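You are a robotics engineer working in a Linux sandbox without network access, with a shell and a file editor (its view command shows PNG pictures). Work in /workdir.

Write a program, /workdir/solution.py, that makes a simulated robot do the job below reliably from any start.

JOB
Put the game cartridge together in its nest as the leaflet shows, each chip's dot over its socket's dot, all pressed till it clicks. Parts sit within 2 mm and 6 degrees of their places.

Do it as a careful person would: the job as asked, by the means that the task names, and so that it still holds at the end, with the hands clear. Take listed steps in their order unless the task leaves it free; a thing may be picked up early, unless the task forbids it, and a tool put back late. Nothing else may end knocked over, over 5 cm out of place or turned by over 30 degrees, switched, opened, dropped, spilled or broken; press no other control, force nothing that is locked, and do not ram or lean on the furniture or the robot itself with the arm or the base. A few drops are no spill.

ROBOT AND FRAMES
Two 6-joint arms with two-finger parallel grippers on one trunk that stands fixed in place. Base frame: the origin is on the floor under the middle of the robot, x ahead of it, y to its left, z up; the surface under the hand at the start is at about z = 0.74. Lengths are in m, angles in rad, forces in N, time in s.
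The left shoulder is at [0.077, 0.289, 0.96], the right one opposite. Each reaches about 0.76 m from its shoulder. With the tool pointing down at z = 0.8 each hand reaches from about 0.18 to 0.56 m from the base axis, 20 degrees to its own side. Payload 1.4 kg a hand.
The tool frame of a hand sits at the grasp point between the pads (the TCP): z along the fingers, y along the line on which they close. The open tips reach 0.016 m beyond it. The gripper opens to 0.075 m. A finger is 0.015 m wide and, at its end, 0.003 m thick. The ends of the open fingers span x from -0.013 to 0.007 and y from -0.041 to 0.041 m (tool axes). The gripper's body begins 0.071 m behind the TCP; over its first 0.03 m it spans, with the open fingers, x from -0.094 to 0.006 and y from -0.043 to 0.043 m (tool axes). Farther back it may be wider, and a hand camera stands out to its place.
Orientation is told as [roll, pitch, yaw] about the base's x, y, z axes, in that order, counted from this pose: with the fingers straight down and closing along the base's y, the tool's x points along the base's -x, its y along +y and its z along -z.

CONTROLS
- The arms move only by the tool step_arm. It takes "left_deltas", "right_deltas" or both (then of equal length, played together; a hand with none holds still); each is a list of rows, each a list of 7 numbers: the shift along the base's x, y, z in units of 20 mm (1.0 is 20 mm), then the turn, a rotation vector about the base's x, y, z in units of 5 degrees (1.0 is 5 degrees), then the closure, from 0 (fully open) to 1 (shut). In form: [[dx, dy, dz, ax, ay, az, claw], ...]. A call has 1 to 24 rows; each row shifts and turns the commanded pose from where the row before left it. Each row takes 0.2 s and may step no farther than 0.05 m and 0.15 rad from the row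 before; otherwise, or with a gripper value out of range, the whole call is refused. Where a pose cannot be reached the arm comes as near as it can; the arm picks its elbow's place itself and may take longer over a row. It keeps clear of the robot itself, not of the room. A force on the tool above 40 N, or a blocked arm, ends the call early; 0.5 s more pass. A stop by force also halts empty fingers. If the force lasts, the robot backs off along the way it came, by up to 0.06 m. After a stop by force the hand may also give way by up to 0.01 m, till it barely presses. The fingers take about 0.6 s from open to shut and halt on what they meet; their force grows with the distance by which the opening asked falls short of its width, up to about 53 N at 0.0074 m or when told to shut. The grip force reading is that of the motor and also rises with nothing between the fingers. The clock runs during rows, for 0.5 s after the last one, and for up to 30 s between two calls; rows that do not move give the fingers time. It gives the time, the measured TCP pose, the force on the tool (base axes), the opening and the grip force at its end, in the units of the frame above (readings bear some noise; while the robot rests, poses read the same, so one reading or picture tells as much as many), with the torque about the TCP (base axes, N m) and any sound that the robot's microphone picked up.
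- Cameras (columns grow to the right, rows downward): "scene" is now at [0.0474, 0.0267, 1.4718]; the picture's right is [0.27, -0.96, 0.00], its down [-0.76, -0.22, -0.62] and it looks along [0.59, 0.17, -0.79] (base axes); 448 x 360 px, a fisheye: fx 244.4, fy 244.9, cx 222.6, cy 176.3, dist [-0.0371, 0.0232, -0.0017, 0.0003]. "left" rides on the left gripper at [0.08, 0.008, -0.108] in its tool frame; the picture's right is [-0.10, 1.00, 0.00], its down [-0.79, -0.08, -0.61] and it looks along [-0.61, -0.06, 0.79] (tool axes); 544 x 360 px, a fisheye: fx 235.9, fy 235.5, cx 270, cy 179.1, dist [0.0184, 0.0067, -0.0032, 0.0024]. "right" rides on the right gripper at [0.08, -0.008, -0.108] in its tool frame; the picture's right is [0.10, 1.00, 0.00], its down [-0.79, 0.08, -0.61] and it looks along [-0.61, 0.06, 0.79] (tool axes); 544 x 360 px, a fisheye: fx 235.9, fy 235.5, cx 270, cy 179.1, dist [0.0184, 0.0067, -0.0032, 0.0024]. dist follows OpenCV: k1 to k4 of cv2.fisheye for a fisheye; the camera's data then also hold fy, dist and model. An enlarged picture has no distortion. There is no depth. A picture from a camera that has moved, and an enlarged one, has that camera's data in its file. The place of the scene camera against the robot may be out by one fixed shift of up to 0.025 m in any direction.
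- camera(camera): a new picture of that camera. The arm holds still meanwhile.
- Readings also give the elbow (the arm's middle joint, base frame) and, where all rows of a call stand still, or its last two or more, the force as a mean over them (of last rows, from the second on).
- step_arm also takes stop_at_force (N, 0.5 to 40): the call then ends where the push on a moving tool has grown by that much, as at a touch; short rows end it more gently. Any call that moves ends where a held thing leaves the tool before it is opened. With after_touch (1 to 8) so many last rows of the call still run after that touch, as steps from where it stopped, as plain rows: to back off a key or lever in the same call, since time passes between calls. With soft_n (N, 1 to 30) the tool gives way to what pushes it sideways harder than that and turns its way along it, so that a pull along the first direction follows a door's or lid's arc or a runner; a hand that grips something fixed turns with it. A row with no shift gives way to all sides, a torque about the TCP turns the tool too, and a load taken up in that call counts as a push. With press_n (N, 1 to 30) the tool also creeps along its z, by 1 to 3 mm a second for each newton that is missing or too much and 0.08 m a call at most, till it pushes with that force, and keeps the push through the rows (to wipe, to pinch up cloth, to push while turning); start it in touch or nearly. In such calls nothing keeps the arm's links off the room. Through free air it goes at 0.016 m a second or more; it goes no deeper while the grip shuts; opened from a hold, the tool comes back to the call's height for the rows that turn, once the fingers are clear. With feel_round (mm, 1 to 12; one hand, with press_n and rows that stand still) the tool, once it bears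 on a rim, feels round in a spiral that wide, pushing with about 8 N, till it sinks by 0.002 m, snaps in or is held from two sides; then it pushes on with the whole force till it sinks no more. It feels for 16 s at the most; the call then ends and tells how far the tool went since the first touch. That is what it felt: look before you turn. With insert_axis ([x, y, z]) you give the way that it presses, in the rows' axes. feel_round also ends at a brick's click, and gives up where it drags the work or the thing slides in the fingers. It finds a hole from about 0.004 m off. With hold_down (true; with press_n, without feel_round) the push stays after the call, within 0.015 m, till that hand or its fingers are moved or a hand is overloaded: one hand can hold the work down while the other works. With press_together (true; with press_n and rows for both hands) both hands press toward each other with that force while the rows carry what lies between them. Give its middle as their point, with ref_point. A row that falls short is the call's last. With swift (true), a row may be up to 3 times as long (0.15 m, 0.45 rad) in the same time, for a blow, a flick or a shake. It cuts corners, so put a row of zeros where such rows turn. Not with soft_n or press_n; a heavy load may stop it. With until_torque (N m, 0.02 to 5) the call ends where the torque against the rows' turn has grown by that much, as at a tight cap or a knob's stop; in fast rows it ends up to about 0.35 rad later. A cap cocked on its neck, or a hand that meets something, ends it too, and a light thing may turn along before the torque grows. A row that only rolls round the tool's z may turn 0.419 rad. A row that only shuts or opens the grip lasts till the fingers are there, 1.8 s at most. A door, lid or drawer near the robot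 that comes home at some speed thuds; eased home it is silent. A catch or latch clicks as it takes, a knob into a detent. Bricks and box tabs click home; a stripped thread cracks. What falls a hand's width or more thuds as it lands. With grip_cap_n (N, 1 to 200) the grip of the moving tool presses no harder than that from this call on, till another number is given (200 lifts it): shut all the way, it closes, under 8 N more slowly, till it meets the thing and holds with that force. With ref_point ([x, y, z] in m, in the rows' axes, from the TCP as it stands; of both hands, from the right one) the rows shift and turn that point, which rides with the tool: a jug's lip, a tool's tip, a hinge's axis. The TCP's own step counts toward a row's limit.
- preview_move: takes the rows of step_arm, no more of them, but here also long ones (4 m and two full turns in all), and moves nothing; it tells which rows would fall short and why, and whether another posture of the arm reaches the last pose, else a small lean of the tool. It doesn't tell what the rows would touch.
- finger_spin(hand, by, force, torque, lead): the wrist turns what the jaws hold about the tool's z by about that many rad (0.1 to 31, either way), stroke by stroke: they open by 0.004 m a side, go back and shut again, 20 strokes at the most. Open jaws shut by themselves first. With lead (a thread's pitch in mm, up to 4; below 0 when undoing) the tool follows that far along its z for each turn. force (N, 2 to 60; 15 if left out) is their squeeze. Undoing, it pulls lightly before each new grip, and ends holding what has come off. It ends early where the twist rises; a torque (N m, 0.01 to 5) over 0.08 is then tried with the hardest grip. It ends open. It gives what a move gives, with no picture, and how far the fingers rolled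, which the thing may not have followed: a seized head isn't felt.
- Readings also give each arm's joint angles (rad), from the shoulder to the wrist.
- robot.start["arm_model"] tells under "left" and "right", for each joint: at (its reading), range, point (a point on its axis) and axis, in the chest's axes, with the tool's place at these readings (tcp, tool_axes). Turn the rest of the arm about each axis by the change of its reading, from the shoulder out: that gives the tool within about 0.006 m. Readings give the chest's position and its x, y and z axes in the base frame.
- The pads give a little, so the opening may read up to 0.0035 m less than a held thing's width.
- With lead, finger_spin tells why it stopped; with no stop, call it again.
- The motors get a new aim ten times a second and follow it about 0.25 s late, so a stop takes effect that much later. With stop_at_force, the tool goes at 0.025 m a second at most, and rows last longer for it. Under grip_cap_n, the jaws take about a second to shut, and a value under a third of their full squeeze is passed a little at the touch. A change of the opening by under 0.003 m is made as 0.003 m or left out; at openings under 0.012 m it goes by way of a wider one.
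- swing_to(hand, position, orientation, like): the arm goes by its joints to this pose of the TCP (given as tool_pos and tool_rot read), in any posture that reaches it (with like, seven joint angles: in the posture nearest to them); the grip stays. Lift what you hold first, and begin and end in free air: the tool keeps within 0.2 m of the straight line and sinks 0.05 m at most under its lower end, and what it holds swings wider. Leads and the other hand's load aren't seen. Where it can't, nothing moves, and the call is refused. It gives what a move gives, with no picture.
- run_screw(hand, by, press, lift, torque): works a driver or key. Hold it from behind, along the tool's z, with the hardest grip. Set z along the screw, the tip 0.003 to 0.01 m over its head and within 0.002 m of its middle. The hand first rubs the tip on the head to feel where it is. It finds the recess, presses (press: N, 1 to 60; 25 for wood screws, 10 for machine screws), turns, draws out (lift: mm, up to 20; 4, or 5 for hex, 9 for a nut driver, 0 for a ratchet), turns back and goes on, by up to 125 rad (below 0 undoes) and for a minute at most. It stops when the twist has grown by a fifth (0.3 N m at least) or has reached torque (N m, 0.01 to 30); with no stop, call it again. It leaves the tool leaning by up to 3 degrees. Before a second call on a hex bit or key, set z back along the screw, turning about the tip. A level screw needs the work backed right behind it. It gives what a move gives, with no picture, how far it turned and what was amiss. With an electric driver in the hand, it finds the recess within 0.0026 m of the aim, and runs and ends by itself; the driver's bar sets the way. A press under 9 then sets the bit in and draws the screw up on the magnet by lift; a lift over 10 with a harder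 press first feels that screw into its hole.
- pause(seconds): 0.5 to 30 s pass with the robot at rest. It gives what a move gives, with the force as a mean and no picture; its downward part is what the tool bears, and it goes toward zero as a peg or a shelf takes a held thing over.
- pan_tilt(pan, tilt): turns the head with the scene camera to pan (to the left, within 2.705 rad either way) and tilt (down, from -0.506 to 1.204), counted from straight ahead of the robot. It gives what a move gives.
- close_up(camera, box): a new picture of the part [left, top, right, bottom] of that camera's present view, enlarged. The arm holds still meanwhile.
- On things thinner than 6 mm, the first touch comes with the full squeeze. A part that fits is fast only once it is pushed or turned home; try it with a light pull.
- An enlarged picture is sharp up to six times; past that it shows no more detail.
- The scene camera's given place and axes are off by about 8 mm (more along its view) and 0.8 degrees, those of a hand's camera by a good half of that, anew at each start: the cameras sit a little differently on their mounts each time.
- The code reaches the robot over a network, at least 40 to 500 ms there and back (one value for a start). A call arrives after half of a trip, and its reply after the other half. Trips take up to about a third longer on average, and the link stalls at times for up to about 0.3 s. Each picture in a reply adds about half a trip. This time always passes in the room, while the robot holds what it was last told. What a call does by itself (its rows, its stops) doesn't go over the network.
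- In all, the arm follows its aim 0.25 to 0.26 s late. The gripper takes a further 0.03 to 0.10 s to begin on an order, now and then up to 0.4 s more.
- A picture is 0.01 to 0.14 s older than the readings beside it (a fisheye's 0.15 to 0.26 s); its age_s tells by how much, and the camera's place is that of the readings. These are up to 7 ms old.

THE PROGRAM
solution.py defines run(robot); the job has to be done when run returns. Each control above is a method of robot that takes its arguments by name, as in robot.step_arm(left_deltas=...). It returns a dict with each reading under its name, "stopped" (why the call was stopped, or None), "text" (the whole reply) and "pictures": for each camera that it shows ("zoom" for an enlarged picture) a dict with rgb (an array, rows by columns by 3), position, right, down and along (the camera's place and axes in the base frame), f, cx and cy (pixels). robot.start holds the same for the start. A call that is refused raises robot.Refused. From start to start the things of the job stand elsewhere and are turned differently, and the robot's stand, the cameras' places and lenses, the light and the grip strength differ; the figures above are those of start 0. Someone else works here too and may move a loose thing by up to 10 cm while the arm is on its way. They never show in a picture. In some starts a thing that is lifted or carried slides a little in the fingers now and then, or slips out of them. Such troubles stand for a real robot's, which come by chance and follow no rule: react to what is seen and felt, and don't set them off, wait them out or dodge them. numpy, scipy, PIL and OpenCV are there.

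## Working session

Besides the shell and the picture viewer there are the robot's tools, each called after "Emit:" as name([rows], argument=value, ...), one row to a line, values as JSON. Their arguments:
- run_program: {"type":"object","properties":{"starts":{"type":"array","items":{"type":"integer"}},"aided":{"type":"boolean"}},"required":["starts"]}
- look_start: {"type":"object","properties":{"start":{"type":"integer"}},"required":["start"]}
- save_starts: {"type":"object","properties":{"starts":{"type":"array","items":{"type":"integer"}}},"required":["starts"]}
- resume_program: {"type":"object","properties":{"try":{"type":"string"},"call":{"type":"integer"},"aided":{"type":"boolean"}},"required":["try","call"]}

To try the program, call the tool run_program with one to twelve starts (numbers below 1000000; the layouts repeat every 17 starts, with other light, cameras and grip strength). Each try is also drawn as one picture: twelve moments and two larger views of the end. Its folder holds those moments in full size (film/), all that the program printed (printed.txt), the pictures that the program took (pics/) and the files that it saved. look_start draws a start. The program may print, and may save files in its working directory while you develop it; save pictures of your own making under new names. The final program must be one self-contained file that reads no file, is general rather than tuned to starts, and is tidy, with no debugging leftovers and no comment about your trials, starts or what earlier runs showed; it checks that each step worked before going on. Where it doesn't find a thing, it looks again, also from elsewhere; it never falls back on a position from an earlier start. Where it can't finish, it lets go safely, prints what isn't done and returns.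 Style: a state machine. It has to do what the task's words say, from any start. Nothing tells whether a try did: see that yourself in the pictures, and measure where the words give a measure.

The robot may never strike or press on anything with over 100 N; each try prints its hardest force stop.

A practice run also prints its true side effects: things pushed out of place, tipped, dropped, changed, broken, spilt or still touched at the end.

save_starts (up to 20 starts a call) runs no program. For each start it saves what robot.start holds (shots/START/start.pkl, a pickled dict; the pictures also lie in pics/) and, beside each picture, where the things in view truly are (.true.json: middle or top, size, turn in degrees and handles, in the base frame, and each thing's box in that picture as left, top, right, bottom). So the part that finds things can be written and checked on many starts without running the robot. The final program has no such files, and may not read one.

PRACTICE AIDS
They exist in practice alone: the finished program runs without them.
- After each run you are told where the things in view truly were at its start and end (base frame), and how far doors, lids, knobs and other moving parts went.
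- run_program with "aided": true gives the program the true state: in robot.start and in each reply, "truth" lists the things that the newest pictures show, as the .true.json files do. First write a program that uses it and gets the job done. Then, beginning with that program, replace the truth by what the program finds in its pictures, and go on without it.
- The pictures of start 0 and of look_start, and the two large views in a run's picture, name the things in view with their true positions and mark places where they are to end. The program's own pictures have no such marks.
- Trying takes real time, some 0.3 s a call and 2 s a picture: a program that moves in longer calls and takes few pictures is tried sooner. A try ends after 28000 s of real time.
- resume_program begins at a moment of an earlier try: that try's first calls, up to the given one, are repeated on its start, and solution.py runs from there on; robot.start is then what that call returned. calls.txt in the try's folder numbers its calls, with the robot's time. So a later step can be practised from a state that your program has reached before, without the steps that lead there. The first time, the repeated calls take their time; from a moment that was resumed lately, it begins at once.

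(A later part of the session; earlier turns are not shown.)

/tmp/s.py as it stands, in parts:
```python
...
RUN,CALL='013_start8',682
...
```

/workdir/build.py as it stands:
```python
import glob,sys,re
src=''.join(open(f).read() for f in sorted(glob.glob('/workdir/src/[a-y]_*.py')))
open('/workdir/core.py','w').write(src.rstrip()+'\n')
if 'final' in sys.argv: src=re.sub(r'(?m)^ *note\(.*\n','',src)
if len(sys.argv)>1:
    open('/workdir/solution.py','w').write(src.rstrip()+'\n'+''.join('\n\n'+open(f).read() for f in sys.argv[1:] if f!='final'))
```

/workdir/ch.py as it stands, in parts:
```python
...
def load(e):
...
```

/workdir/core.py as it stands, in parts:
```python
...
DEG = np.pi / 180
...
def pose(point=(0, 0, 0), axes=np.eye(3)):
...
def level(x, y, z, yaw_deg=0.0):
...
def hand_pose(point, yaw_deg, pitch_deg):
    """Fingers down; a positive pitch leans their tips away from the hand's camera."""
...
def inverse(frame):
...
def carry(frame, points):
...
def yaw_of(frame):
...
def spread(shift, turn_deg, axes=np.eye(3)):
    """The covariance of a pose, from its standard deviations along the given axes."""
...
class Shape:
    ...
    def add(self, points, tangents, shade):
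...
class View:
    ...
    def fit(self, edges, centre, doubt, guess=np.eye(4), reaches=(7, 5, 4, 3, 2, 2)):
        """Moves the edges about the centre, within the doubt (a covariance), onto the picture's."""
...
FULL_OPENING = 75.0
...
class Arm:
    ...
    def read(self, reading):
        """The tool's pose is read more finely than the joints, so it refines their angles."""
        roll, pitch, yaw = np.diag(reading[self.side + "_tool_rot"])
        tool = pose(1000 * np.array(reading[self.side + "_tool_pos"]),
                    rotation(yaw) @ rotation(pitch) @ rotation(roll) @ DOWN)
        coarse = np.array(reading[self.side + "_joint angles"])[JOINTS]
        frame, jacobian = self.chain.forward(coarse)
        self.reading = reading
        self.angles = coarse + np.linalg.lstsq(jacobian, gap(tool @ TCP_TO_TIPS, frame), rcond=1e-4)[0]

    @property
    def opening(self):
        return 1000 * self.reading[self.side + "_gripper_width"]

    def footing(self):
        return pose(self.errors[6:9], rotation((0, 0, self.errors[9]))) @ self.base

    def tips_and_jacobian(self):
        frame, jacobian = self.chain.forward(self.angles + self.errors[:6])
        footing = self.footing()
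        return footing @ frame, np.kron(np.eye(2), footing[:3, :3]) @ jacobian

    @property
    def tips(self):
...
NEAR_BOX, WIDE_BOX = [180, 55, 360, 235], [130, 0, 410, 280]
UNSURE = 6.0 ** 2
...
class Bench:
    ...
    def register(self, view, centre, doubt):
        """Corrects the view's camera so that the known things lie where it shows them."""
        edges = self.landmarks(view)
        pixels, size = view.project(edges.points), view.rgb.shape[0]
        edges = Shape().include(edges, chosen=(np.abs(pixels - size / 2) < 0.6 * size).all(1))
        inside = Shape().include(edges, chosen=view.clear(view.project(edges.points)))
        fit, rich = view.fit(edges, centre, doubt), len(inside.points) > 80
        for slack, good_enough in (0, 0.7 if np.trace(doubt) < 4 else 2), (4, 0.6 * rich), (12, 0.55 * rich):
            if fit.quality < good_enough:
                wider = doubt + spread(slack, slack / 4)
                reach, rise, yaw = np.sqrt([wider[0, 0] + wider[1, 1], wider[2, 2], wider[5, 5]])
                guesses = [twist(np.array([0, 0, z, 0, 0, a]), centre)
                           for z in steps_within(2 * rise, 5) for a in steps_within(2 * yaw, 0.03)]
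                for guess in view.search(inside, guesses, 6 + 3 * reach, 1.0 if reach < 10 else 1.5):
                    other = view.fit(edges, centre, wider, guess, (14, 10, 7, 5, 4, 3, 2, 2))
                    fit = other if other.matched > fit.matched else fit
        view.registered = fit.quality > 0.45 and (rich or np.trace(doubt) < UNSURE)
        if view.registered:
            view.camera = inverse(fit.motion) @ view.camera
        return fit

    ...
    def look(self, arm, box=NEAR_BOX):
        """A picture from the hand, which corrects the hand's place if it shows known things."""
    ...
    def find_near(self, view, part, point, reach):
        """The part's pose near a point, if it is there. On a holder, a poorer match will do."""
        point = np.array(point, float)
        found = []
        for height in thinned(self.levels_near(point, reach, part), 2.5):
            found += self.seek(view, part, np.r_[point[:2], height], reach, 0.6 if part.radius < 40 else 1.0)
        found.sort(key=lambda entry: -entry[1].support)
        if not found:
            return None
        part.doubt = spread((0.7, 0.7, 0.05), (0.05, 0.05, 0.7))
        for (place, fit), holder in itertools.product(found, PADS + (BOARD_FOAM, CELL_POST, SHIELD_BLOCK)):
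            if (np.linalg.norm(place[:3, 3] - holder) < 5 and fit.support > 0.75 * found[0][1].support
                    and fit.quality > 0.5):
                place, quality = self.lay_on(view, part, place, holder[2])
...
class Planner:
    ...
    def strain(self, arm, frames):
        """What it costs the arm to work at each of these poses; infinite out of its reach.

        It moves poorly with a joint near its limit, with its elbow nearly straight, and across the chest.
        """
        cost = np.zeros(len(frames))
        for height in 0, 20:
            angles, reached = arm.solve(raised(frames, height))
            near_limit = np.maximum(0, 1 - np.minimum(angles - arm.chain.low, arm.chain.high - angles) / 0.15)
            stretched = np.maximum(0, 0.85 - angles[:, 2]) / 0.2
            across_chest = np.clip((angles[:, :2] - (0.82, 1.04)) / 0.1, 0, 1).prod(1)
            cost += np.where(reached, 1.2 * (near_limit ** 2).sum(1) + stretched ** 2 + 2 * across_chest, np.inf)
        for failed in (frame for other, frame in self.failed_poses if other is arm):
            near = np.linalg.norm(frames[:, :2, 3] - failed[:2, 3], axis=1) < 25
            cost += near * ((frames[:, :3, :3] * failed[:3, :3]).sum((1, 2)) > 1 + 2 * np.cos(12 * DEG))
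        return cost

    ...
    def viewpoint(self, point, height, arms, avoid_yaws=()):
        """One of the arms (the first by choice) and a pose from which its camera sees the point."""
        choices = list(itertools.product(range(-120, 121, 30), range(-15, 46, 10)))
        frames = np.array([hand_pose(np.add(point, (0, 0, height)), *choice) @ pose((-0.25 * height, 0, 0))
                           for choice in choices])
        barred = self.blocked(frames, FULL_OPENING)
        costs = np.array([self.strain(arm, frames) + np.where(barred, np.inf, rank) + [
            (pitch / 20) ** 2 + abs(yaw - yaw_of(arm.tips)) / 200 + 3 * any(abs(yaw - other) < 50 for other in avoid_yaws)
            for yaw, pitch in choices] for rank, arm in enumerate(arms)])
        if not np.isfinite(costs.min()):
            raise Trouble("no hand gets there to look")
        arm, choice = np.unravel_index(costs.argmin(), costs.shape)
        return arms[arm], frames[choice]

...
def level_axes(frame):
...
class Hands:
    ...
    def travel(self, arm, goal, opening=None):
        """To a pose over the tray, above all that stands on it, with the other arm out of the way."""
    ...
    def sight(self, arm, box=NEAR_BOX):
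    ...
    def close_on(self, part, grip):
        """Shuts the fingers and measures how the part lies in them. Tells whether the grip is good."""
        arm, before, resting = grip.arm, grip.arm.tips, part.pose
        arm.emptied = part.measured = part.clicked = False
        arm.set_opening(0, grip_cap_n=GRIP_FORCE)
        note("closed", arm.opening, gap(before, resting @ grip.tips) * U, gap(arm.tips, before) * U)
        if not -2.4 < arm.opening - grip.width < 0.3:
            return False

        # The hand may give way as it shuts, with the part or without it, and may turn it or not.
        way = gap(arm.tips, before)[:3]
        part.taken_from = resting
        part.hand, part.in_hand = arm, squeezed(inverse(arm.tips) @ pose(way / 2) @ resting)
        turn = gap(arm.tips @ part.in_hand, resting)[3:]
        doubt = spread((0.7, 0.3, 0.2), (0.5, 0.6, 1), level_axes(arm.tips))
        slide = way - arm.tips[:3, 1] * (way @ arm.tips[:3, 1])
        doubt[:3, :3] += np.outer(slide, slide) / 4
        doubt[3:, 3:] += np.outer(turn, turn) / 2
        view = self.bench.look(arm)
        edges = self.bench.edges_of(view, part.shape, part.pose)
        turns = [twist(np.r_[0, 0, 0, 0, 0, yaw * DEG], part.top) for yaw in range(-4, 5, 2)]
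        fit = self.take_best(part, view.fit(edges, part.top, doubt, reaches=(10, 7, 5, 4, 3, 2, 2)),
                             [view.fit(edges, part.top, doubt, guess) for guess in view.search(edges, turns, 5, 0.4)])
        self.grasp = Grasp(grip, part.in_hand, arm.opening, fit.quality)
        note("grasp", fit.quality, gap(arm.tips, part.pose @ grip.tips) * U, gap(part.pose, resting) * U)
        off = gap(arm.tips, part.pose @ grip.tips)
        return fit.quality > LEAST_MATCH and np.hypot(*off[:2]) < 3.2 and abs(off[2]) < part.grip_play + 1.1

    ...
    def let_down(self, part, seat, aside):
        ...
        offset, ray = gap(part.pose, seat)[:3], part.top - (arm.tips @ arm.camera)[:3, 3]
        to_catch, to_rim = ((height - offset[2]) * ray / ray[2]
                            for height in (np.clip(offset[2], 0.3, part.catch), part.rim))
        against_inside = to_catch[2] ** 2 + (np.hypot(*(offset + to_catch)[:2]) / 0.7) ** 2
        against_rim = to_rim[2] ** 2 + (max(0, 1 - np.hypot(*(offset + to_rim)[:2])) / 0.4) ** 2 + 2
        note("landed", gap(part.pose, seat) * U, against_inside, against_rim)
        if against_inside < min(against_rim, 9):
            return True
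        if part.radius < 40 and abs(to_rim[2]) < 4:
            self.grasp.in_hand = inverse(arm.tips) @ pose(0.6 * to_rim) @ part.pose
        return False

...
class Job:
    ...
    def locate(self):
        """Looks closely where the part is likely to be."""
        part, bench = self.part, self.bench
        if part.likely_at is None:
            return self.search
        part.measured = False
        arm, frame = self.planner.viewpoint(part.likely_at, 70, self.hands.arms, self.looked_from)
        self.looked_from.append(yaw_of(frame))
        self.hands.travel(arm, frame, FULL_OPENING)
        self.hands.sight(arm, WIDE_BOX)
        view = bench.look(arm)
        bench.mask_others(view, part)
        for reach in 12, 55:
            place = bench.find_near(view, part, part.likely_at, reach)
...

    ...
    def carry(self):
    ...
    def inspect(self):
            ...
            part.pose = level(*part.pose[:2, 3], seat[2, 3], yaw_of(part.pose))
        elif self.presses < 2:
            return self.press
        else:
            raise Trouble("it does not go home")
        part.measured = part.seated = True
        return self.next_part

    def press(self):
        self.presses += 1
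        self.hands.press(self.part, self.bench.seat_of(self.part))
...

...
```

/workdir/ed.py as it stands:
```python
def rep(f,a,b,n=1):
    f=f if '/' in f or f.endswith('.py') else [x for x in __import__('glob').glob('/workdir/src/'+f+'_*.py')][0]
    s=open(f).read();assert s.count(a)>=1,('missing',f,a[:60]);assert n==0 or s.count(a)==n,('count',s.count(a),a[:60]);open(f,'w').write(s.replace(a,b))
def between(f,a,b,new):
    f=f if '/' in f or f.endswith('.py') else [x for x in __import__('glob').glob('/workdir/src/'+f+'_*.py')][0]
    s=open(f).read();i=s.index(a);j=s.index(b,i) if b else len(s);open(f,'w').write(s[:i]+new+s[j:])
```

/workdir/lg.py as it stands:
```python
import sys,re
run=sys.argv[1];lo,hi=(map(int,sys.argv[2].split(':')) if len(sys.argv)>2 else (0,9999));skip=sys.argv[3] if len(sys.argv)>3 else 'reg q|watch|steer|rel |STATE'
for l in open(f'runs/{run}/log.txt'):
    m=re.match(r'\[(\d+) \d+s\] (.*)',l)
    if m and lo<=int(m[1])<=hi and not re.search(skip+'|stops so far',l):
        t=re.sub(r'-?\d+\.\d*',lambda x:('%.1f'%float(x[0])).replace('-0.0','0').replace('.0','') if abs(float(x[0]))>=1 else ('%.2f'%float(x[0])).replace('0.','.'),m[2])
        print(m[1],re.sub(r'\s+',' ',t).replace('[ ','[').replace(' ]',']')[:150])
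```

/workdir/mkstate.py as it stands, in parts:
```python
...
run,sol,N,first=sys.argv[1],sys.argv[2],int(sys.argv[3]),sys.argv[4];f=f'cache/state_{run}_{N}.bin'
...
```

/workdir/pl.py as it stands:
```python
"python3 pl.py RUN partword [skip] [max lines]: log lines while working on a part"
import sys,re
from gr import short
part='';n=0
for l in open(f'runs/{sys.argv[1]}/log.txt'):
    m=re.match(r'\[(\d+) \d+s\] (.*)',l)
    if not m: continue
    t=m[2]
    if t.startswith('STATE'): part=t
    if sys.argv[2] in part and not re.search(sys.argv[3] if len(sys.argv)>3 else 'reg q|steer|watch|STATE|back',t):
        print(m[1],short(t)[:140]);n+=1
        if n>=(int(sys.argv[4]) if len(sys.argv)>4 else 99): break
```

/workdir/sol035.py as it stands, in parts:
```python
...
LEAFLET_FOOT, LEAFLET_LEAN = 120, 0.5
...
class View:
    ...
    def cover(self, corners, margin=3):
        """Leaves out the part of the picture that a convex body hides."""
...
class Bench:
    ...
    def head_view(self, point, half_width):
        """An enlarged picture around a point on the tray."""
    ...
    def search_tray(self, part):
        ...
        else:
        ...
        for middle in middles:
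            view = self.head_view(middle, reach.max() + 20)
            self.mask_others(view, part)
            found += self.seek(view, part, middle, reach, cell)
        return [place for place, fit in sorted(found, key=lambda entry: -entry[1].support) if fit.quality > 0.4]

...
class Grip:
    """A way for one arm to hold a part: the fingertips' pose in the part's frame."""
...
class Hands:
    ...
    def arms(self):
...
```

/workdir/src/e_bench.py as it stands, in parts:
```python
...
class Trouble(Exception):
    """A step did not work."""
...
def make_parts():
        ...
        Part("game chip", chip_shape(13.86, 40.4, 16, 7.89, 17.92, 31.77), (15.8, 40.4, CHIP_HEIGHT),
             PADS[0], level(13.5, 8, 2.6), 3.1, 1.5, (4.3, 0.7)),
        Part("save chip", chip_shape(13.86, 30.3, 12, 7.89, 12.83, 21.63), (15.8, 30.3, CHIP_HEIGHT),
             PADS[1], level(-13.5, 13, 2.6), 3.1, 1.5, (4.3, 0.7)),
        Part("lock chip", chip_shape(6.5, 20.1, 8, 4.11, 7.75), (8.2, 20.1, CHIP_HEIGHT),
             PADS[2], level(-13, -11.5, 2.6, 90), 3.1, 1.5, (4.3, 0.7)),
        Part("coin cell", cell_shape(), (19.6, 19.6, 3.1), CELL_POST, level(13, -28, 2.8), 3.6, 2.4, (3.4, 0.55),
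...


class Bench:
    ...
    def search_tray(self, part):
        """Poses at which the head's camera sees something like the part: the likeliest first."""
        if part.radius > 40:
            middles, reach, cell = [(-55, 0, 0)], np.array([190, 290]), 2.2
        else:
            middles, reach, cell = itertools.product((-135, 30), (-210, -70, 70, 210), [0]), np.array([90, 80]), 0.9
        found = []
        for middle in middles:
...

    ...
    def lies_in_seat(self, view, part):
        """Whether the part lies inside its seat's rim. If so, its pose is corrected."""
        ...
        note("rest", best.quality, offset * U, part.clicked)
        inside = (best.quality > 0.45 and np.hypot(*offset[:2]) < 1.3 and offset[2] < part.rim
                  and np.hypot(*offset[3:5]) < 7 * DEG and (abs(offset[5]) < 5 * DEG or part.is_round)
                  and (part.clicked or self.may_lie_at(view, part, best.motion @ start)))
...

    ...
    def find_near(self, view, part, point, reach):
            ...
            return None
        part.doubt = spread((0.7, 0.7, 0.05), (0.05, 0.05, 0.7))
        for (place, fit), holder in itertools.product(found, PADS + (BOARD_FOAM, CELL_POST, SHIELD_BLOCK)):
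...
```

```bash
cd /workdir && python3 - <<'E'
from ed import *
s=open('src/e_bench.py').read()
s=s.replace("level(13.5, 8, 2.6), 3.1,","level(13.5, 8, 2.6), 3.4,").replace("level(-13.5, 13, 2.6), 3.1,","level(-13.5, 13, 2.6), 3.4,").replace("level(-13, -11.5, 2.6, 90), 3.1,","level(-13, -11.5, 2.6, 90), 3.4,")
open('src/e_bench.py','w').write(s)
rep('e','''        """Poses at which the head's camera sees something like the part: the likeliest first."""
        if part.radius > 40:
            middles, reach, cell = [(-55, 0, 0)], np.array([190, 290]), 2.2
        else:
            middles, reach, cell = itertools.product((-135, 30), (-210, -70, 70, 210), [0]), np.array([90, 80]), 0.9
''','''        """Poses on and around the tray at which the head's camera sees something like the part, best first."""
        if part.radius > 40:
            middles, reach, cell = itertools.product([-30], (-185, 185), [0]), np.array([210, 200]), 2.0
        else:
            middles, reach, cell = itertools.product((-135, 30), range(-280, 281, 140), [0]), np.array([90, 80]), 0.9
''')
rep('e','''        inside = (best.quality > 0.45 and np.hypot(*offset[:2]) < 1.3 and offset[2] < part.rim
''','''        inside = (best.quality > 0.45 and np.hypot(*offset[:2]) < (1.3 if part.clicked else 0.9) and offset[2] < part.rim
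''')
rep('e','part.doubt = spread((0.7, 0.7, 0.05), (0.05, 0.05, 0.7))','part.doubt = spread((0.6, 0.6, 0.15), (0.05, 0.05, 0.7))')
rep('g','doubt = spread((0.7, 0.3, 0.2), (0.5, 0.6, 1), level_axes(arm.tips))','doubt = spread((0.55, 0.3, 0.3), (0.5, 0.6, 1), level_axes(arm.tips))')
rep('h','''        elif self.presses < 2:
            return self.press
        else:''','''        elif self.presses < 2:
            ray = view.camera[:3, 3] - part.top
            steep, low = ray[2] > np.hypot(*ray[:2]), part.pose[2, 3] < seat[2, 3] + part.catch + 0.5
            return self.press if steep and low else self.look_again
        else:''')
rep('h','''    def press(self):
''','''    def look_again(self):
        """A part on its seat's rim can look as if it were inside, but not from two sides."""
        hands = self.hands
        arm, frame = self.planner.viewpoint(self.part.top, 35, hands.arms, [yaw_of(hands.active.tips)])
        hands.travel(arm, frame, FULL_OPENING)
        if not self.bench.lies_in_seat(hands.sight(arm), self.part):
            raise Trouble("it is not in its seat")
        return self.press

    def press(self):
''')
rep('f','''        It moves poorly with a joint near its limit, with its elbow nearly straight, and across the chest.
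        """
        cost = np.zeros(len(frames))
''','''        It moves poorly with a joint near its limit, with its elbow nearly straight, across the chest,
        and with the back of its gripper at the trunk.
        """
        backs = carry(inverse(arm.footing()), frames[:, :3] @ (-94, 0, -110, 1))
        cost = 4.0 * (np.hypot(backs[:, 0], backs[:, 1]) < 205)
''')
E
grep -n "depths = " -B3 -A6 src/e_bench.py; cat mkstate.py; cat t3.py
```

```text
229-    def refit(self, view, part):
230-        """Corrects a part's pose within its doubt. Tells how well it then matches the picture."""
231-        edges = self.edges_of(view, part.shape, part.pose)
232:        depths = steps_within(1.5 * np.sqrt(part.doubt[2, 2]), 1.5)
233-        fits = [view.fit(edges, part.top, part.doubt, pose(depth * part.doubt[:3, 2] / part.doubt[2, 2]))
234-                for depth in depths]
235-        fit = max(fits, key=lambda fit: fit.support)
236-        if fit.quality > 0.4:
237-            part.pose = fit.motion @ part.pose
238-        return fit.quality
"python3 mkstate.py RUN sol call state: writes solution.py = current src + dev + state at that call"
import sys,pickle,glob,cv2,numpy as np,importlib.util,io,contextlib,base64,zlib,os
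run,sol,N,first=sys.argv[1],sys.argv[2],int(sys.argv[3]),sys.argv[4];f=f'cache/state_{run}_{N}.bin'
if not os.path.exists(f):
    rec=pickle.load(open(f'runs/{run}/rec.pkl','rb'))
    spec=importlib.util.spec_from_file_location('sol',sol);S=importlib.util.module_from_spec(spec);spec.loader.exec_module(S)
    FILES=sorted(glob.glob(f'runs/{run}/pics/*_zoom.png'),key=lambda f:int(f.split('/')[-1].split('_')[0]))
    class End(BaseException):pass
    class Rep:
        start=rec['start'];Refused=RuntimeError;k=0
        def __getattr__(s,m):
            def call(**kw):
                if s.k>=N: raise End
                mm,_,r=rec['log'][s.k];s.k+=1;assert mm==m;r=dict(r)
                r['pictures']={c:{**p,'rgb':cv2.imread(FILES.pop(0))[...,::-1].copy()} for c,p in r['pictures'].items()}
                return r
            return call
    S.STATE['draw']=lambda *a:0;job=S.Job(S.Recorder(Rep()));aims={}
    send=S.Arm.play
    def play(self,*a,**k):
        aims[self.side]=self.aim;r=send(self,*a,**k);aims[self.side]=self.aim;return r
    S.Arm.play=play
    try:
        with contextlib.redirect_stdout(io.StringIO()): job.run()
    except End:pass
    b=job.bench;start={**rec['start'],'pictures':{'scene':{**rec['start']['pictures']['scene'],'rgb':np.zeros((360,448,1),np.uint8)}}}
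    st=dict(start=start,head=b.head,back=b.back_pose,k=b.parts.index(job.part),active=b.arms.index(job.hands.active),grasp=job.hands.grasp.__dict__,place=job.place,to_seat=job.to_seat,
        arms=[{**{k:v for k,v in a.__dict__.items() if k not in('robot','chain')},'aim':aims[a.side]} for a in b.arms],
        parts=[{**{k:getattr(p,k) for k in('pose','likely_at','measured','in_hand','clicked','seated')},'hand':p.hand and b.arms.index(p.hand)+1} for p in b.parts])
    open(f,'wb').write(base64.b64encode(zlib.compress(pickle.dumps(st))))
os.system('python3 build.py dev.py')
open('solution.py','a').write(f'''

def run(robot):
    import base64,zlib
    st=pickle.loads(zlib.decompress(base64.b64decode({open(f,'rb').read()!r})))
    rec=Recorder(robot);rec.start=st['start'];job=Job(rec);b=job.bench
    b.head,b.back_pose=st['head'],st['back']
    for a,d in zip(b.arms,st['arms']): a.__dict__.update(d)
    for p,d in zip(b.parts,st['parts']): p.__dict__.update(d);p.hand=p.hand and b.arms[p.hand-1];p.taken_from=pose()
    job.part,job.hands.active,job.hands.grasp,job.place,job.to_seat=b.parts[st['k']],b.arms[st['active']],Grasp(**{{'grip':None,**st['grasp']}}),st['place'],st['to_seat']
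    job.hands.goal=job.hands.active.tips
    job.survey=getattr(job,{first!r})
    try: job.run()
    finally: rec.save()
''')
import json,pickle,time,sys,numpy as np
import core as S
from core import *
S.note=lambda *a:0
NEST=dict(enumerate([(360,10),(360,110),(460,10),(460,-40),(510,-90),(510,10),(410,60),(360,60),(460,110),(460,60),(410,110),(460,10),(360,-40),(510,-90),(510,60),(410,60),(460,10)]))
for k in (eval('np.r_['+sys.argv[1]+']') if len(sys.argv)>1 else range(17)):
    s=pickle.load(open(f'shots/{k}/start.pkl','rb'))
    T={t['name']:t for t in json.load(open(f'shots/{k}/pics/000_scene.true.json'))['things']}
    N=NEST[k]
    class R: start=s
    b=Bench(R());pl=Planner(b)
    for a in b.arms:a.base=inverse(level(*N,748))
    for p,y,nm in zip(b.parts,(180,0,180,90,0,0),('cartridge board','game chip','save chip','lock chip','coin cell','tin shield')): p.pose=level(*p.likely_at,T[nm]['yaw']+90+(90 if nm=='lock chip' else 0) if nm in T else y)
    f=T.get('cartridge front shell');b.parts[6].pose=level(f['centre'][0]*1e3-N[0],f['centre'][1]*1e3-N[1],0,f['yaw']+90) if f else level(-110,0,0,40)
    out=f'{k} {N} ';t=time.time()
    for p in b.parts:
        seat=b.seat_of(p)
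        out+=' | '+p.name[:2]
        for _ in range(4):
            try: g,a,e,done=pl.route(p,raised(seat,p.catch))
            except Trouble as x: out+=' FAIL';break
            out+=f" {g.arm.side[0]}{g.width:.0f}:{yaw_of(a@g.tips):.0f}>{yaw_of(e@g.tips):.0f}p{np.degrees(np.arcsin(-g.tips[2,0])):.0f}"+(f'/{pl.room(raised(e@g.tips,.7),g.width,p,.3):.0f}' if done else f'@{e[0,3]:.0f},{e[1,3]:.0f}');p.pose=e
            el=g.arm.solve([a@g.tips,e@g.tips])[0][:,2];out+=' e%.2f>%.2f'%tuple(el) if el.min()<.95 else ''
            if done:break
        p.pose=seat
    print(out,round(time.time()-t),flush=True)
```

```bash
cd /workdir && python3 - <<'E'
from ed import *
rep('e','''            view = self.head_view(middle, reach.max() + 20)
''','''            view = self.head_view(middle, reach.max() + 20)
            view.cover(np.array([(LEAFLET_FOOT + LEAFLET_LEAN * z, y, z) for y in (-220, 220) for z in (10, 270)]))
''')
E
python3 build.py; python3 t3.py 0,1,7,12,5 | cut -c1-330; time python3 mkstate.py 035_start40 sol035.py 378 search
```

```text
0 (360, 10)  | bo l51:90>-90p-0/10 | ga r40:-0>-0p-0/10 | sa r16:-90>90p-5/10 | lo l20:-0>-90p-0/10 | co r20:-0>-0p-0/7 | ti r18:90>90p-0/10 | fr l58:46>-90p-0/10 4
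1 (360, 110)  | bo l51:90>-90p-0/10 | ga l40:-0>-0p-0/10 e0.90>1.69 | sa l16:-90>90p-10/10 | lo l20:-0>-90p-0/10 | co l20:30>-0p-0/7 e0.93>1.59 | ti r18:90>90p10/10 | fr l58:-32>-90p-0/10 4
7 (360, 60)  | bo l51:90>-90p-0/10 | ga r40:-0>-0p5/10 | sa r30:-0>-60p-0@-20,-125 l16:30>-90p-0/10 | lo l20:-0>-90p-0/10 | co r20:-0>-0p-0/7 | ti r18:90>90p-0/10 | fr l58:-6>-90p-0/10 13
12 (360, -40)  | bo l51:90>-90p-0/10 | ga r40:-0>-0p-0/10 | sa r16:-90>90p-0/10 | lo r8:90>-0p-0/7 | co r20:-0>-0p-0/7 | ti r18:90>90p-0/10 | fr r58:32>90p-5/10 4
5 (510, 10)  | bo l51:90>60p-0@-105,70 l51:-120>90p-10/10 | ga r40:-0>-0p25/10 e1.22>0.85 | sa r16:90>-60p-0@-75,-70 l16:-60>-90p15/10 e0.98>0.88 | lo l20:-0>-90p35/10 | co r20:-60>90p25/10 e1.27>0.84 | ti r18:90>90p15/10 e1.66>0.88 | fr l58:4>90p-20/10 15Traceback (most recent call last):
  File "/workdir/mkstate.py", line 30, in <module>
    open(f,'wb').write(base64.b64encode(zlib.compress(pickle.dumps(st))))
                                                      ~~~~~~~~~~~~^^^^
_pickle.PicklingError: Can't pickle <class 'sol.Grip'>: import of module 'sol' failed

real	0m43.240s
user	0m42.536s
sys	0m0.526s
```

```bash
cd /workdir && python3 - <<'E'
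s=open('mkstate.py').read()
s=s.replace("grasp=job.hands.grasp.__dict__,","grasp={**job.hands.grasp.__dict__,'grip':None},grip=(b.arms.index(job.hands.grasp.grip.arm),job.hands.grasp.grip.tips,job.hands.grasp.grip.width),")
s=s.replace("'clicked','seated')","'clicked','seated','doubt','taken_from')")
s=s.replace(";p.taken_from=pose()","")
s=s.replace("    job.hands.goal=","    if 'grip' in st: job.hands.grasp.grip=Grip(b.arms[st['grip'][0]],*st['grip'][1:])\n    job.hands.goal=")
open('mkstate.py','w').write(s)
E
rm -f cache/state_035*; python3 mkstate.py 035_start39 sol035.py 343 inspect; python3 mkstate.py 035_start40 sol035.py 378 search; grep -n "^37[789]\|^ *37[789]" runs/035_start40/calls.txt | cut -c1-150
```

```text
377:377 589.8 s close_up
378:378 590.5 s close_up
379:379 593.5 s step_arm
```

Emit:
resume_program(try="035_start40", call=378)

```text
start 40: the program ran to its end; ended at 781 s after 112 calls; force stops 0; side effects: none; picture: runs/036_start40/film.png
truly, at the start (base frame, m): cartridge board middle [0.445, 0.2, 0.763], turned 90.0 degrees; game chip middle [0.46, -0.065, 0.762], turned -90.0 degrees; save chip middle [0.39, -0.065, 0.762], turned 90.0 degrees; lock chip middle [0.32, -0.065, 0.762], turned 0.0 degrees; coin cell middle [0.425, -0.13, 0.759], turned -90.0 degrees; tin shield middle [0.355, -0.13, 0.759], turned -90.0 degrees; cartridge front shell middle [0.42, 0.293, 0.753], turned 178.0 degrees; cartridge back shell middle [0.41, 0.06, 0.76], turned -90.0 degrees; teal job tray middle [0.375, 0.06, 0.767], turned -90.0 degrees; leaflet middle [0.63, 0.06, 0.873], turned -90.0 degrees
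truly, at the end (base frame, m): cartridge board middle [0.41, 0.06, 0.763], turned -90.0 degrees; game chip middle [0.423, 0.069, 0.766], turned -90.0 degrees; save chip middle [0.396, 0.073, 0.766], turned -90.0 degrees; lock chip middle [0.397, 0.049, 0.766], turned -90.0 degrees; coin cell middle [0.423, 0.033, 0.764], turned -106.0 degrees; tin shield middle [0.396, 0.03, 0.764], turned -89.0 degrees; cartridge front shell middle [0.41, 0.061, 0.768], turned -90.0 degrees; white parts box inner wall middle [0.322, -0.65, 0.741], turned to 0.0 degrees (shut 90.0, open 0.0); white parts box wall top middle [0.322, -0.675, 0.741], turned to -0.0 degrees (shut 90.0, open 0.0); white parts box right front ear middle [0.213, -0.698, 0.741], turned to -0.0 degrees (shut 90.0, open 0.0); white parts box front wall middle [0.322, -0.701, 0.741], turned to -0.0 degrees (shut 90.0, open 0.0); white parts box left front ear middle [0.431, -0.698, 0.741], turned to -0.0 degrees (shut 90.0, open 0.0); teal job tray middle [0.375, 0.06, 0.767], turned -90.0 degrees; cartridge back shell middle [0.41, 0.061, 0.76], turned -90.0 degrees
truly, parts that move: white parts box inner wall turns from 90 (shut) to 0 (open) degrees: 0 at the start, 0 to 0 on the way, 0 at the end; white parts box wall top turns from 90 (shut) to 0 (open) degrees: -0 at the start, -0 to -0 on the way, -0 at the end; white parts box right front ear turns from 90 (shut) to 0 (open) degrees: -0 at the start, -0 to -0 on the way, -0 at the end; white parts box front wall turns from 90 (shut) to 0 (open) degrees: -0 at the start, -0 to -0 on the way, -0 at the end; white parts box left front ear turns from 90 (shut) to 0 (open) degrees: -0 at the start, -0 to -0 on the way, -0 at the end
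The cartridge is together.
```

```bash
cd /workdir && python3 lg.py 036_start40 0:999 'reg q|steer|rel |watch|back|through' | head -40; python3 mkstate.py 035_start39 sol035.py 343 inspect
```

```text
0 STATE search front shell
4 STATE locate front shell
6 TROUBLE the hand's camera shows nothing known
6 STATE locate front shell
8 TROUBLE the hand's camera shows nothing known
8 STATE locate front shell
10 TROUBLE the hand's camera shows nothing known
10 STATE locate front shell
13 TROUBLE the hand's camera shows nothing known
13 STATE locate front shell
15 TROUBLE the hand's camera shows nothing known
15 STATE locate front shell
17 TROUBLE the hand's camera shows nothing known
17 STATE locate front shell
19 TROUBLE the hand's camera shows nothing known
19 STATE locate front shell
21 TROUBLE the hand's camera shows nothing known
21 STATE locate front shell
23 TROUBLE the hand's camera shows nothing known
23 STATE locate front shell
25 TROUBLE the hand's camera shows nothing known
25 STATE locate front shell
27 TROUBLE the hand's camera shows nothing known
27 STATE locate front shell
29 TROUBLE the hand's camera shows nothing known
29 STATE locate front shell
32 seek 12 .50 [61.8 307.7 -8 -139.4 .04]
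32 found False
32 seek 55 .50 [61.8 307.7 -8 -139.4 .04]
32 found False
32 TROUBLE it is not where it was expected
32 STATE locate front shell
35 seek 12 .91 [60.1 307.1 -8 -139.1 .01]
35 found [60.1 307.1 -8 -139.1 .01]
35 STATE plan front shell
35 route left 58 130.9 -15 True [-.48 .38 13.8] -89.9
35 STATE pick front shell
50 closed 57.4 [.25 -.48 .33 .52 -.38 -.34] [.01 .41 .01 -.00 -.00 .11]
51 grasp .98 [.02 -.30 .36 -.51 -.07 -.26] [.28 .37 .00 1 -.31 .04]
53 STATE carry front shell
```

Emit:
resume_program(try="035_start39", call=343)

```text
start 39: the program ran to its end; ended at 706 s after 288 calls; force stops 0; side effects: none; picture: runs/037_start39/film.png
truly, at the start (base frame, m): cartridge board middle [0.545, 0.15, 0.763], turned 90.0 degrees; game chip middle [0.56, -0.115, 0.762], turned -90.0 degrees; save chip middle [0.49, -0.115, 0.762], turned 90.0 degrees; lock chip middle [0.42, -0.115, 0.762], turned 0.0 degrees; coin cell middle [0.525, -0.18, 0.759], turned -90.0 degrees; tin shield middle [0.455, -0.18, 0.759], turned -90.0 degrees; cartridge front shell middle [0.413, 0.221, 0.754], turned -176.0 degrees; white parts box inner wall middle [0.422, -0.7, 0.741], turned to 0.0 degrees (shut 90.0, open 0.0); white parts box right front ear middle [0.313, -0.749, 0.741], turned to -0.0 degrees (shut 90.0, open 0.0); white parts box wall top middle [0.422, -0.725, 0.741], turned to -0.0 degrees (shut 90.0, open 0.0); white parts box front wall middle [0.422, -0.751, 0.741], turned to -0.0 degrees (shut 90.0, open 0.0)
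truly, at the end (base frame, m): cartridge board middle [0.51, 0.01, 0.763], turned -90.0 degrees; game chip middle [0.524, 0.018, 0.766], turned -90.0 degrees; save chip middle [0.497, 0.023, 0.766], turned -91.0 degrees; lock chip middle [0.497, -0.002, 0.766], turned -90.0 degrees; coin cell middle [0.524, -0.018, 0.764], turned 46.0 degrees; tin shield middle [0.497, -0.021, 0.764], turned -91.0 degrees; cartridge front shell middle [0.51, 0.01, 0.768], turned -90.0 degrees; white parts box inner wall middle [0.422, -0.7, 0.741], turned to 0.0 degrees (shut 90.0, open 0.0); white parts box right front ear middle [0.313, -0.749, 0.741], turned to -0.0 degrees (shut 90.0, open 0.0); white parts box wall top middle [0.422, -0.725, 0.741], turned to -0.0 degrees (shut 90.0, open 0.0); white parts box front wall middle [0.422, -0.751, 0.741], turned to -0.0 degrees (shut 90.0, open 0.0)
truly, parts that move: white parts box inner wall turns from 90 (shut) to 0 (open) degrees: 0 at the start, 0 to 0 on the way, 0 at the end; white parts box right front ear turns from 90 (shut) to 0 (open) degrees: -0 at the start, -0 to -0 on the way, -0 at the end; white parts box wall top turns from 90 (shut) to 0 (open) degrees: -0 at the start, -0 to -0 on the way, -0 at the end; white parts box front wall turns from 90 (shut) to 0 (open) degrees: -0 at the start, -0 to -0 on the way, -0 at the end
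The cartridge is together.
```

```bash
cd /workdir && python3 lg.py 036_start40 4:40 'steer|STATE|through' | head -40;  python3 pv.py 036_start40 6,8,10,13,15,31,34,35 4 380; python3 pl.py 037_start39 lock 'reg q|steer|watch|back|through' 40; python3 sm.py 037
```

```text
6  reg q 1 36 [-.21 1.7 -.98 .09 .05 -.08] sd [3.8 2.9 3.9]
6 TROUBLE the hand's camera shows nothing known
8  reg q 1 33 [.27 .24 .17 .05 -.12 -.29] sd [4.2 3.7 4.5]
8 TROUBLE the hand's camera shows nothing known
10  reg q 1 50 [.06 -.29 .07 .00 -.03 -.13] sd [5.7 4.7 5.5]
10 TROUBLE the hand's camera shows nothing known
13  reg q 1 48 [-.04 .45 -.19 .03 .02 -.03] sd [8.5 8.2 8.6]
13 TROUBLE the hand's camera shows nothing known
15  reg q 1 38 [-.30 .18 -.15 -.03 .01 .16] sd [10 8.5 9.5]
15 TROUBLE the hand's camera shows nothing known
17  reg q 1 65 [-.51 -1.3 .52 -.05 .09 -.19] sd [10 8.8 9.5]
17 TROUBLE the hand's camera shows nothing known
19  reg q 1 54 [.54 -.11 .80 -.05 -.12 -.22] sd [9.4 9.6 10]
19 TROUBLE the hand's camera shows nothing known
21  reg q 1 28 [.17 -.37 .14 .00 -.03 -.18] sd [10.2 10.1 10.6]
21 TROUBLE the hand's camera shows nothing known
23  reg q 1 46 [.11 .18 .14 .05 -.07 -.21] sd [10.5 10.2 10.5]
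23 TROUBLE the hand's camera shows nothing known
25  reg q 1 36 [.17 .81 .19 .04 -.08 .23] sd [11.1 10.1 10.9]
25 TROUBLE the hand's camera shows nothing known
27  reg q 1 22 [.03 .85 .16 .07 -.02 .03] sd [11.2 10.4 11.3]
27 TROUBLE the hand's camera shows nothing known
29  reg q .97 65 [-1.8 2.4 -.74 -.20 .21 -.12] sd [11.7 11.2 12]
29 TROUBLE the hand's camera shows nothing known
31  reg q .98 121 [-1.6 3.7 2.4 .27 -.08 .07] sd [11.9 11.1 11.8]
32  reg q 1 27 [.00 .04 -.01 .00 -.00 .00] sd [1.2 1.4 2]
32 seek 12 .50 [61.8 307.7 -8 -139.4 .04]
32 found False
32 seek 55 .50 [61.8 307.7 -8 -139.4 .04]
32 found False
32 TROUBLE it is not where it was expected
34  reg q .59 1933 [.46 -1.2 -1.9 -.12 -.09 -.07] sd [1.9 1.9 2.5]
35  reg q .77 307 [-.09 -.12 -.26 -.01 .02 -.01] sd [.90 .80 .90]
35 seek 12 .91 [60.1 307.1 -8 -139.1 .01]
35 found [60.1 307.1 -8 -139.1 .01]
35 route left 58 130.9 -15 True [-.48 .38 13.8] -89.9
38  reg q .96 364 [-1.5 -3.5 -1.5 .49 .11 .20] sd [8.8 8.9 8.8]
40  reg q .97 354 [.67 .48 .51 .37 -.41 -.18] sd [.90 .90 .90]
0 STATE inspect lock chip
1 rest .78 [-.09 .01 2.2 -.22 .74 .11] False
1 STATE look_again lock chip
4 rest .82 [.31 2.2 3.4 .06 .20 .35] False
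4 TROUBLE it is not in its seat
4 STATE locate lock chip
7 tilted .96 .96 1.7 [-12.6 -9.2 17.9]
7 seek 12 .96 [-12.5 -9.2 17.6 90 .00]
7 found [-12.5 -9.2 17.6 90 .00]
7 rest .92 [.93 .56 1.1 -.58 -.07 .27] False
7 STATE plan lock chip
7 route left 20.1 -90 25 True [-12.7 -11.3 14.1] -90.6
7 STATE pick lock chip
39 closed 19.3 [-.19 .60 .52 1.9 -.38 .39] [.33 -.21 .11 -.00 -.11 .05]
40 grasp .65 [.05 .43 .60 1.8 -.26 -.60] [.46 -.41 -.09 -.04 -.29 .98]
42 STATE carry lock chip
44 STATE insert lock chip
52 landed [-.22 -.58 2.3 -.05 .93 .79] 7.2 3.2
65 landed [-.21 -1 3.9 -.72 .23 -1.2] 53.4 2.3
76 landed [-.46 .17 1.4 -.19 .60 .43] .49 6.2
78 let go 10.1
79 STATE inspect lock chip
80 rest .79 [-.31 .13 1.5 .19 .29 .20] False
80 STATE look_again lock chip
83 rest .88 [.03 -.09 1.1 .01 .07 -.34] False
83 STATE press lock chip
93 TEXT heard: snap
93 bore 16 [-1.1, .50, 16.1]
95 STATE inspect lock chip
96 rest .95 [-.01 -.02 .43 .12 .01 -.15] True
96 STATE next_part lock chip
037_start39 snaps 4 press 16,16,16,22 landings 5 relays 0
      4 lock: it is not in its seat
      172 tin: it slid in the fingers
      175 tin: it slid in the fingers
      175 tin: no arm can bring it to its seat
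      243 front: the fingers did not take it well
```

View /workdir/v/a.png

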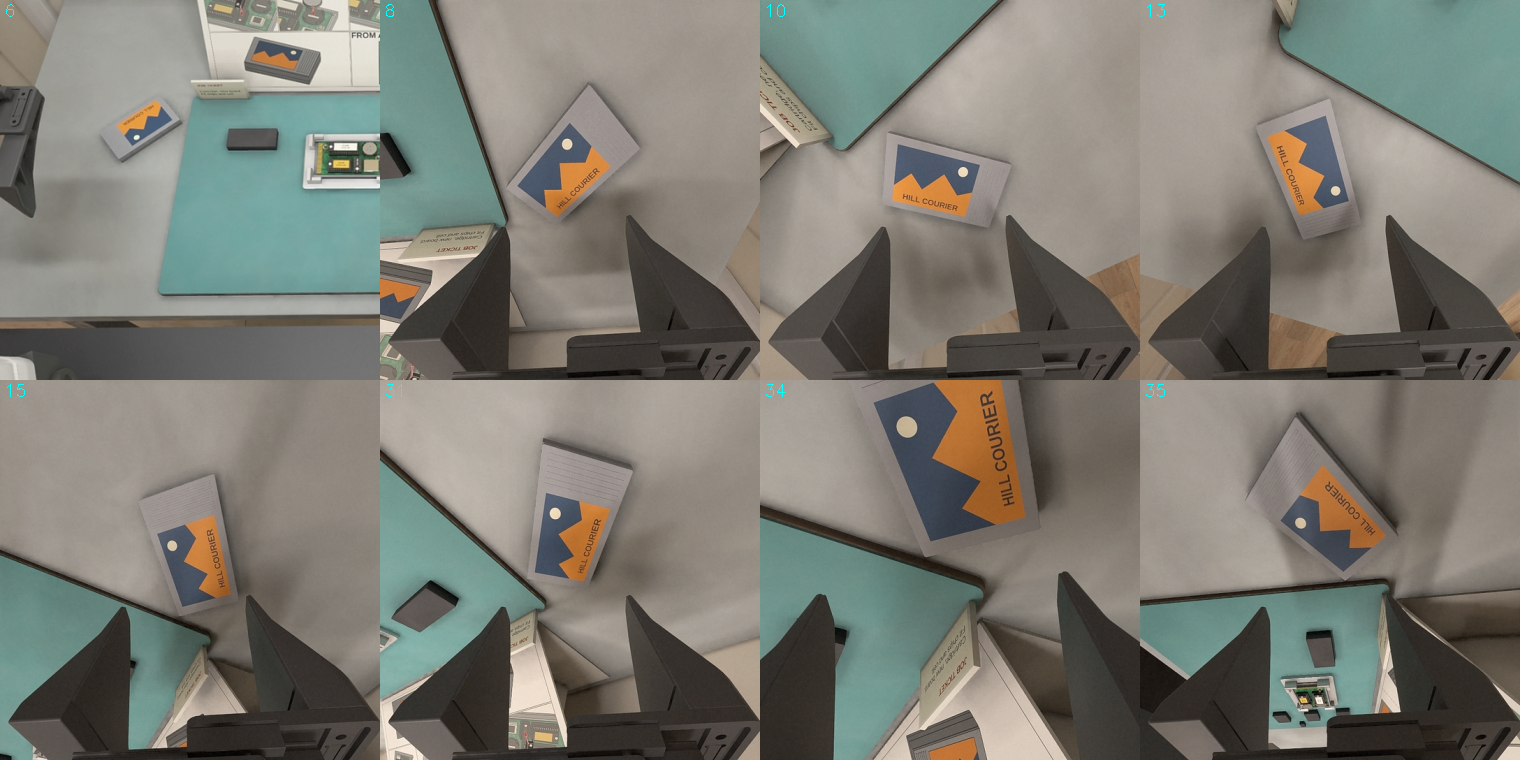

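```bash
cd /workdir && python3 - <<'E'
from ed import *
rep('e',"view.registered = fit.quality > 0.45 and (rich or np.trace(doubt) < UNSURE)","view.registered = fit.quality > (0.45 if rich or np.trace(doubt) < UNSURE else 0.9)")
rep('h','''        self.hands.sight(arm, WIDE_BOX)
        view = bench.look(arm)
''','''        view = self.hands.sight(arm, WIDE_BOX)
        if not part.is_large:
            view = bench.look(arm)
''')
rep('e','''    @property
    def is_round(self):''','''    @property
    def is_large(self):
        return self.radius > 40

    @property
    def is_round(self):''')
rep('e','if part.radius > 40:','if part.is_large:')
rep('e','0.6 if part.radius < 40 else 1.0','1.0 if part.is_large else 0.6')
rep('g','if part.radius < 40 and','if not part.is_large and')
rep('f','''        frames = np.array([hand_pose(np.add(point, (0, 0, height)), *choice) @ pose((-0.25 * height, 0, 0))
                           for choice in choices])''','''        frames = np.array([hand_pose(np.add(point, (0, 0, height)), yaw, pitch)
                           @ pose((-height * (0.25 + min(pitch, 0) * DEG), 0, 0)) for yaw, pitch in choices])''')
E
python3 pl.py 037_start39 tin 'reg q|back|through|STATE' 60; python3 pl.py 035_start36 tin 'reg q|back|through|STATE|steer' 60
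```

```text
150 seek 12 .99 holder
150 found [-54.9 -189.9 8 -.12 .00]
150 route right 18.1 89.9 25 True [-13.9 -30.5 13.1] 90
154 steer [.57 2.1 .11 .24 .13 -.06] .44 1.1
156 steer [-.03 .35 -.06 -.35 .51 -.94] .38 .44
158 steer [.88 -.04 .29 .21 -.06 -.62] .39 .75
159 closed 17.2 [-.88 .04 -.29 -.21 .06 .62] [.34 -.01 -.57 .01 -.05 -.14]
160 grasp 1 [-.03 -.68 -1.3 -.64 -.21 .63] [-.86 .94 .12 .56 .29 -.12]
162 watch .97 [-.14 .00 -.19 -.01 1.4 .01]
165 watch .97 [-.16 .00 -.19 -.02 1.2 .02]
167 watch .84 [-.16 .00 -.18 -.02 1.2 .02]
169 watch .97 [-.14 .00 -.17 -.04 1.2 .05]
169 steer [.33 .21 -1.8 .14 -.06 .28] .98 2.4
172 SLID? .74 [.76, 1, .97, .66, .84] .97
172 watch .97 [5.5 .17 6.9 .38 21.8 .94]
172 SLID [5.5 .17 6.9 .38 21.8 .94]
172 TROUBLE it slid in the fingers
172 route right 17.2 91.2 46.1 True [-13.9 -30.5 13.1] 91.6
175 SLID? .60 [.62, .55, .81, .59, .93] .97
175 watch .93 [2.7 .02 .76 .38 14.9 .52]
175 SLID [2.7 .02 .76 .38 14.9 .52]
175 TROUBLE it slid in the fingers
175 TROUBLE no arm can bring it to its seat
184 set [.70 1.8 -.89 .36 -.14 .29]
186 let go 10.1
191 seek 12 1 [-74.2 .55 -.01 .50 .01]
191 found [-74.2 .55 -.01 .50 .01]
191 route left 18.1 -89.5 25 True [-13.9 -30.5 13.1] -90
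196 steer [-1.6 -1.2 -.62 .05 -.00 -.35] .33 1.3
198 steer [-.26 .88 -.56 .08 -.04 -.17] .37 .51
200 steer [-.10 .72 -.81 -.00 .16 .13] .53 1.2
202 steer [-.92 -.40 -.22 -1 .66 -.46] .65 .88
203 closed 17.2 [.92 .40 .22 1 -.66 .46] [-.26 -.15 -.11 .22 -.11 .05]
204 grasp .59 [-.06 1.5 -.42 1.5 -.55 -.69] [.83 -.72 .36 -.12 -.26 1.2]
206 watch .67 [-.05 -.01 -.02 .08 -.24 -.12]
209 watch .54 [-.05 -.01 -.02 .07 -.25 -.10]
211 watch .74 [-.04 -.01 .00 .07 -.41 -.11]
213 watch .69 [-.06 -.01 -.03 .09 -.16 -.14]
213 steer [-.80 -.82 -1 -.35 .11 -.15] .49 2.6
216 watch .64 [-.06 -.01 -.03 .09 -.15 -.14]
216 steer [-.76 -.83 -1.1 -.37 .08 .40] .69 2.6
218 watch .64 [-.06 -.01 -.03 .10 -.16 -.14]
218 steer [-.07 .10 -1.3 -.06 -.08 .46] .74 .94
220 watch .59 [-.08 -.01 -.05 .10 -.12 -.14]
220 before [.10 -.04 2.7 .09 .06 -.52]
222 TEXT heard: snap
222 bore 16 [-3.6, .90, 13.2]
225 let go 10.1
227 rest .98 [.28 -.06 -.18 -.24 -.46 -.35] True
347 seek 12 .74 holder
347 found [-55 -190.2 8 .03 .00]
347 route right 18.1 90 10 True [-14.3 -30.3 13.1] 89.8
354 closed 17.5 [.08 -.93 -.14 .26 -.06 .53] [-.85 -.11 -1.8 -.11 .23 .04]
355 grasp 1 [.02 -1.8 -2 .50 .17 -.91] [-.58 .59 .19 -.36 -.02 1.4]
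356 TROUBLE the fingers did not take it well
360 seek 12 .88 holder
360 found [-55.4 -190.3 8 1.2 .00]
360 route right 18.1 -88.8 10 True [-14.3 -30.3 13.1] 89.8
373 closed 17.3 [-.26 .28 -.38 1.5 .51 -.22] [.18 .04 .19 .24 .01 -.22]
374 grasp .97 [-.01 .74 -.41 2.7 .09 .22] [.01 -.61 -.04 -1.1 .40 -.65]
376 SLID? .72 [1, .74, .74, .74, .90] .97
376 watch 1 [.09 .00 -.35 .09 2.7 .89]
381 SLID? .55 [.79, .79, .79, .93, .93] 1
381 watch .93 [-.11 -.01 1 .12 -15.8 .76]
381 SLID [-.11 -.01 1 .12 -15.8 .76]
381 TROUBLE it slid in the fingers
381 route right 17.3 -89.3 -8.5 False [-75 -35 .00] 91
383 watch .93 [.06 .00 .03 .01 .15 -.01]
391 set [1.8 -1.3 1.1 .07 -.32 .20]
393 let go 10.2
398 seek 12 .74 [-73.2 -37.1 -.00 1 .00]
398 found [-73.2 -37.1 -.00 1 .00]
398 route left 18.1 -89 10 True [-14.3 -30.3 13.1] -90.2
413 closed 17.3 [-.29 -.00 .06 -.24 -.19 -.17] [.10 -.00 -.10 -.00 .00 -.00]
414 grasp .90 [-.00 .21 .03 -.61 -.06 -.19] [-.32 .10 .13 .45 -.14 .07]
416 watch .97 [-.01 -.00 -.01 .02 -.00 -.03]
419 watch .80 [.10 -.00 .05 .04 .36 -.08]
421 watch .78 [.06 -.01 .03 .08 .20 -.13]
423 watch .85 [.15 .00 .11 -.03 -.49 .06]
426 watch .95 [.12 .01 .09 -.05 -.56 .09]
428 watch 1 [.17 -.00 .11 .04 -.12 -.05]
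430 watch 1 [.09 -.00 .07 .01 -.43 -.02]
430 before [-.32 .25 .94 -.47 .06 -.56]
433 TEXT heard: snap
433 bore 22 [-2.1, .90, 20.7]
436 let go 10.2
438 rest .74 [.11 -.05 -.24 -.17 -.44 -.17] True
```

```bash
cd /workdir && cat > zc.py <<'E'
"python3 zc.py cols size box RUN:calls ...: crops (fractions l,t,r,b) of raw pictures"
import sys,pickle,glob,cv2,numpy as np
C,N,box=int(sys.argv[1]),int(sys.argv[2]),eval(sys.argv[3]);L=[]
for a in sys.argv[4:]:
    run,calls=a.split(':',1);rec=pickle.load(open(f'runs/{run}/rec.pkl','rb'));want=set(eval('np.r_['+calls+']').tolist())
    F=sorted(glob.glob(f'runs/{run}/pics/*_zoom.png'),key=lambda f:int(f.split('/')[-1].split('_')[0]))
    Z=[i for i,(m,k,r) in enumerate(rec['log'],1) if 'zoom' in r['pictures']];F=F[len(F)-len(Z):]
    for i,f in zip(Z,F):
        if i in want:
            im=cv2.imread(f);s=im.shape[0];im=im[int(box[1]*s):int(box[3]*s),int(box[0]*s):int(box[2]*s)]
            im=cv2.resize(im,(N,N),interpolation=cv2.INTER_CUBIC);im=(255*(im/255)**0.8).astype(np.uint8);cv2.putText(im,run[1:3]+run[9:]+':'+str(i),(4,16),0,.55,(255,255,0),1);L.append(im)
L+=[0*L[0]]*(-len(L)%C);cv2.imwrite('v/a.png',np.vstack([np.hstack(L[i:i+C]) for i in range(0,len(L),C)]))
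E
python3 zc.py 4 370 .32,.42,.62,.72 037_start39:160,169,172,175 035_start31:389,393,395,399 035_start36:374,376,381,383
```

```text
(no output)
```

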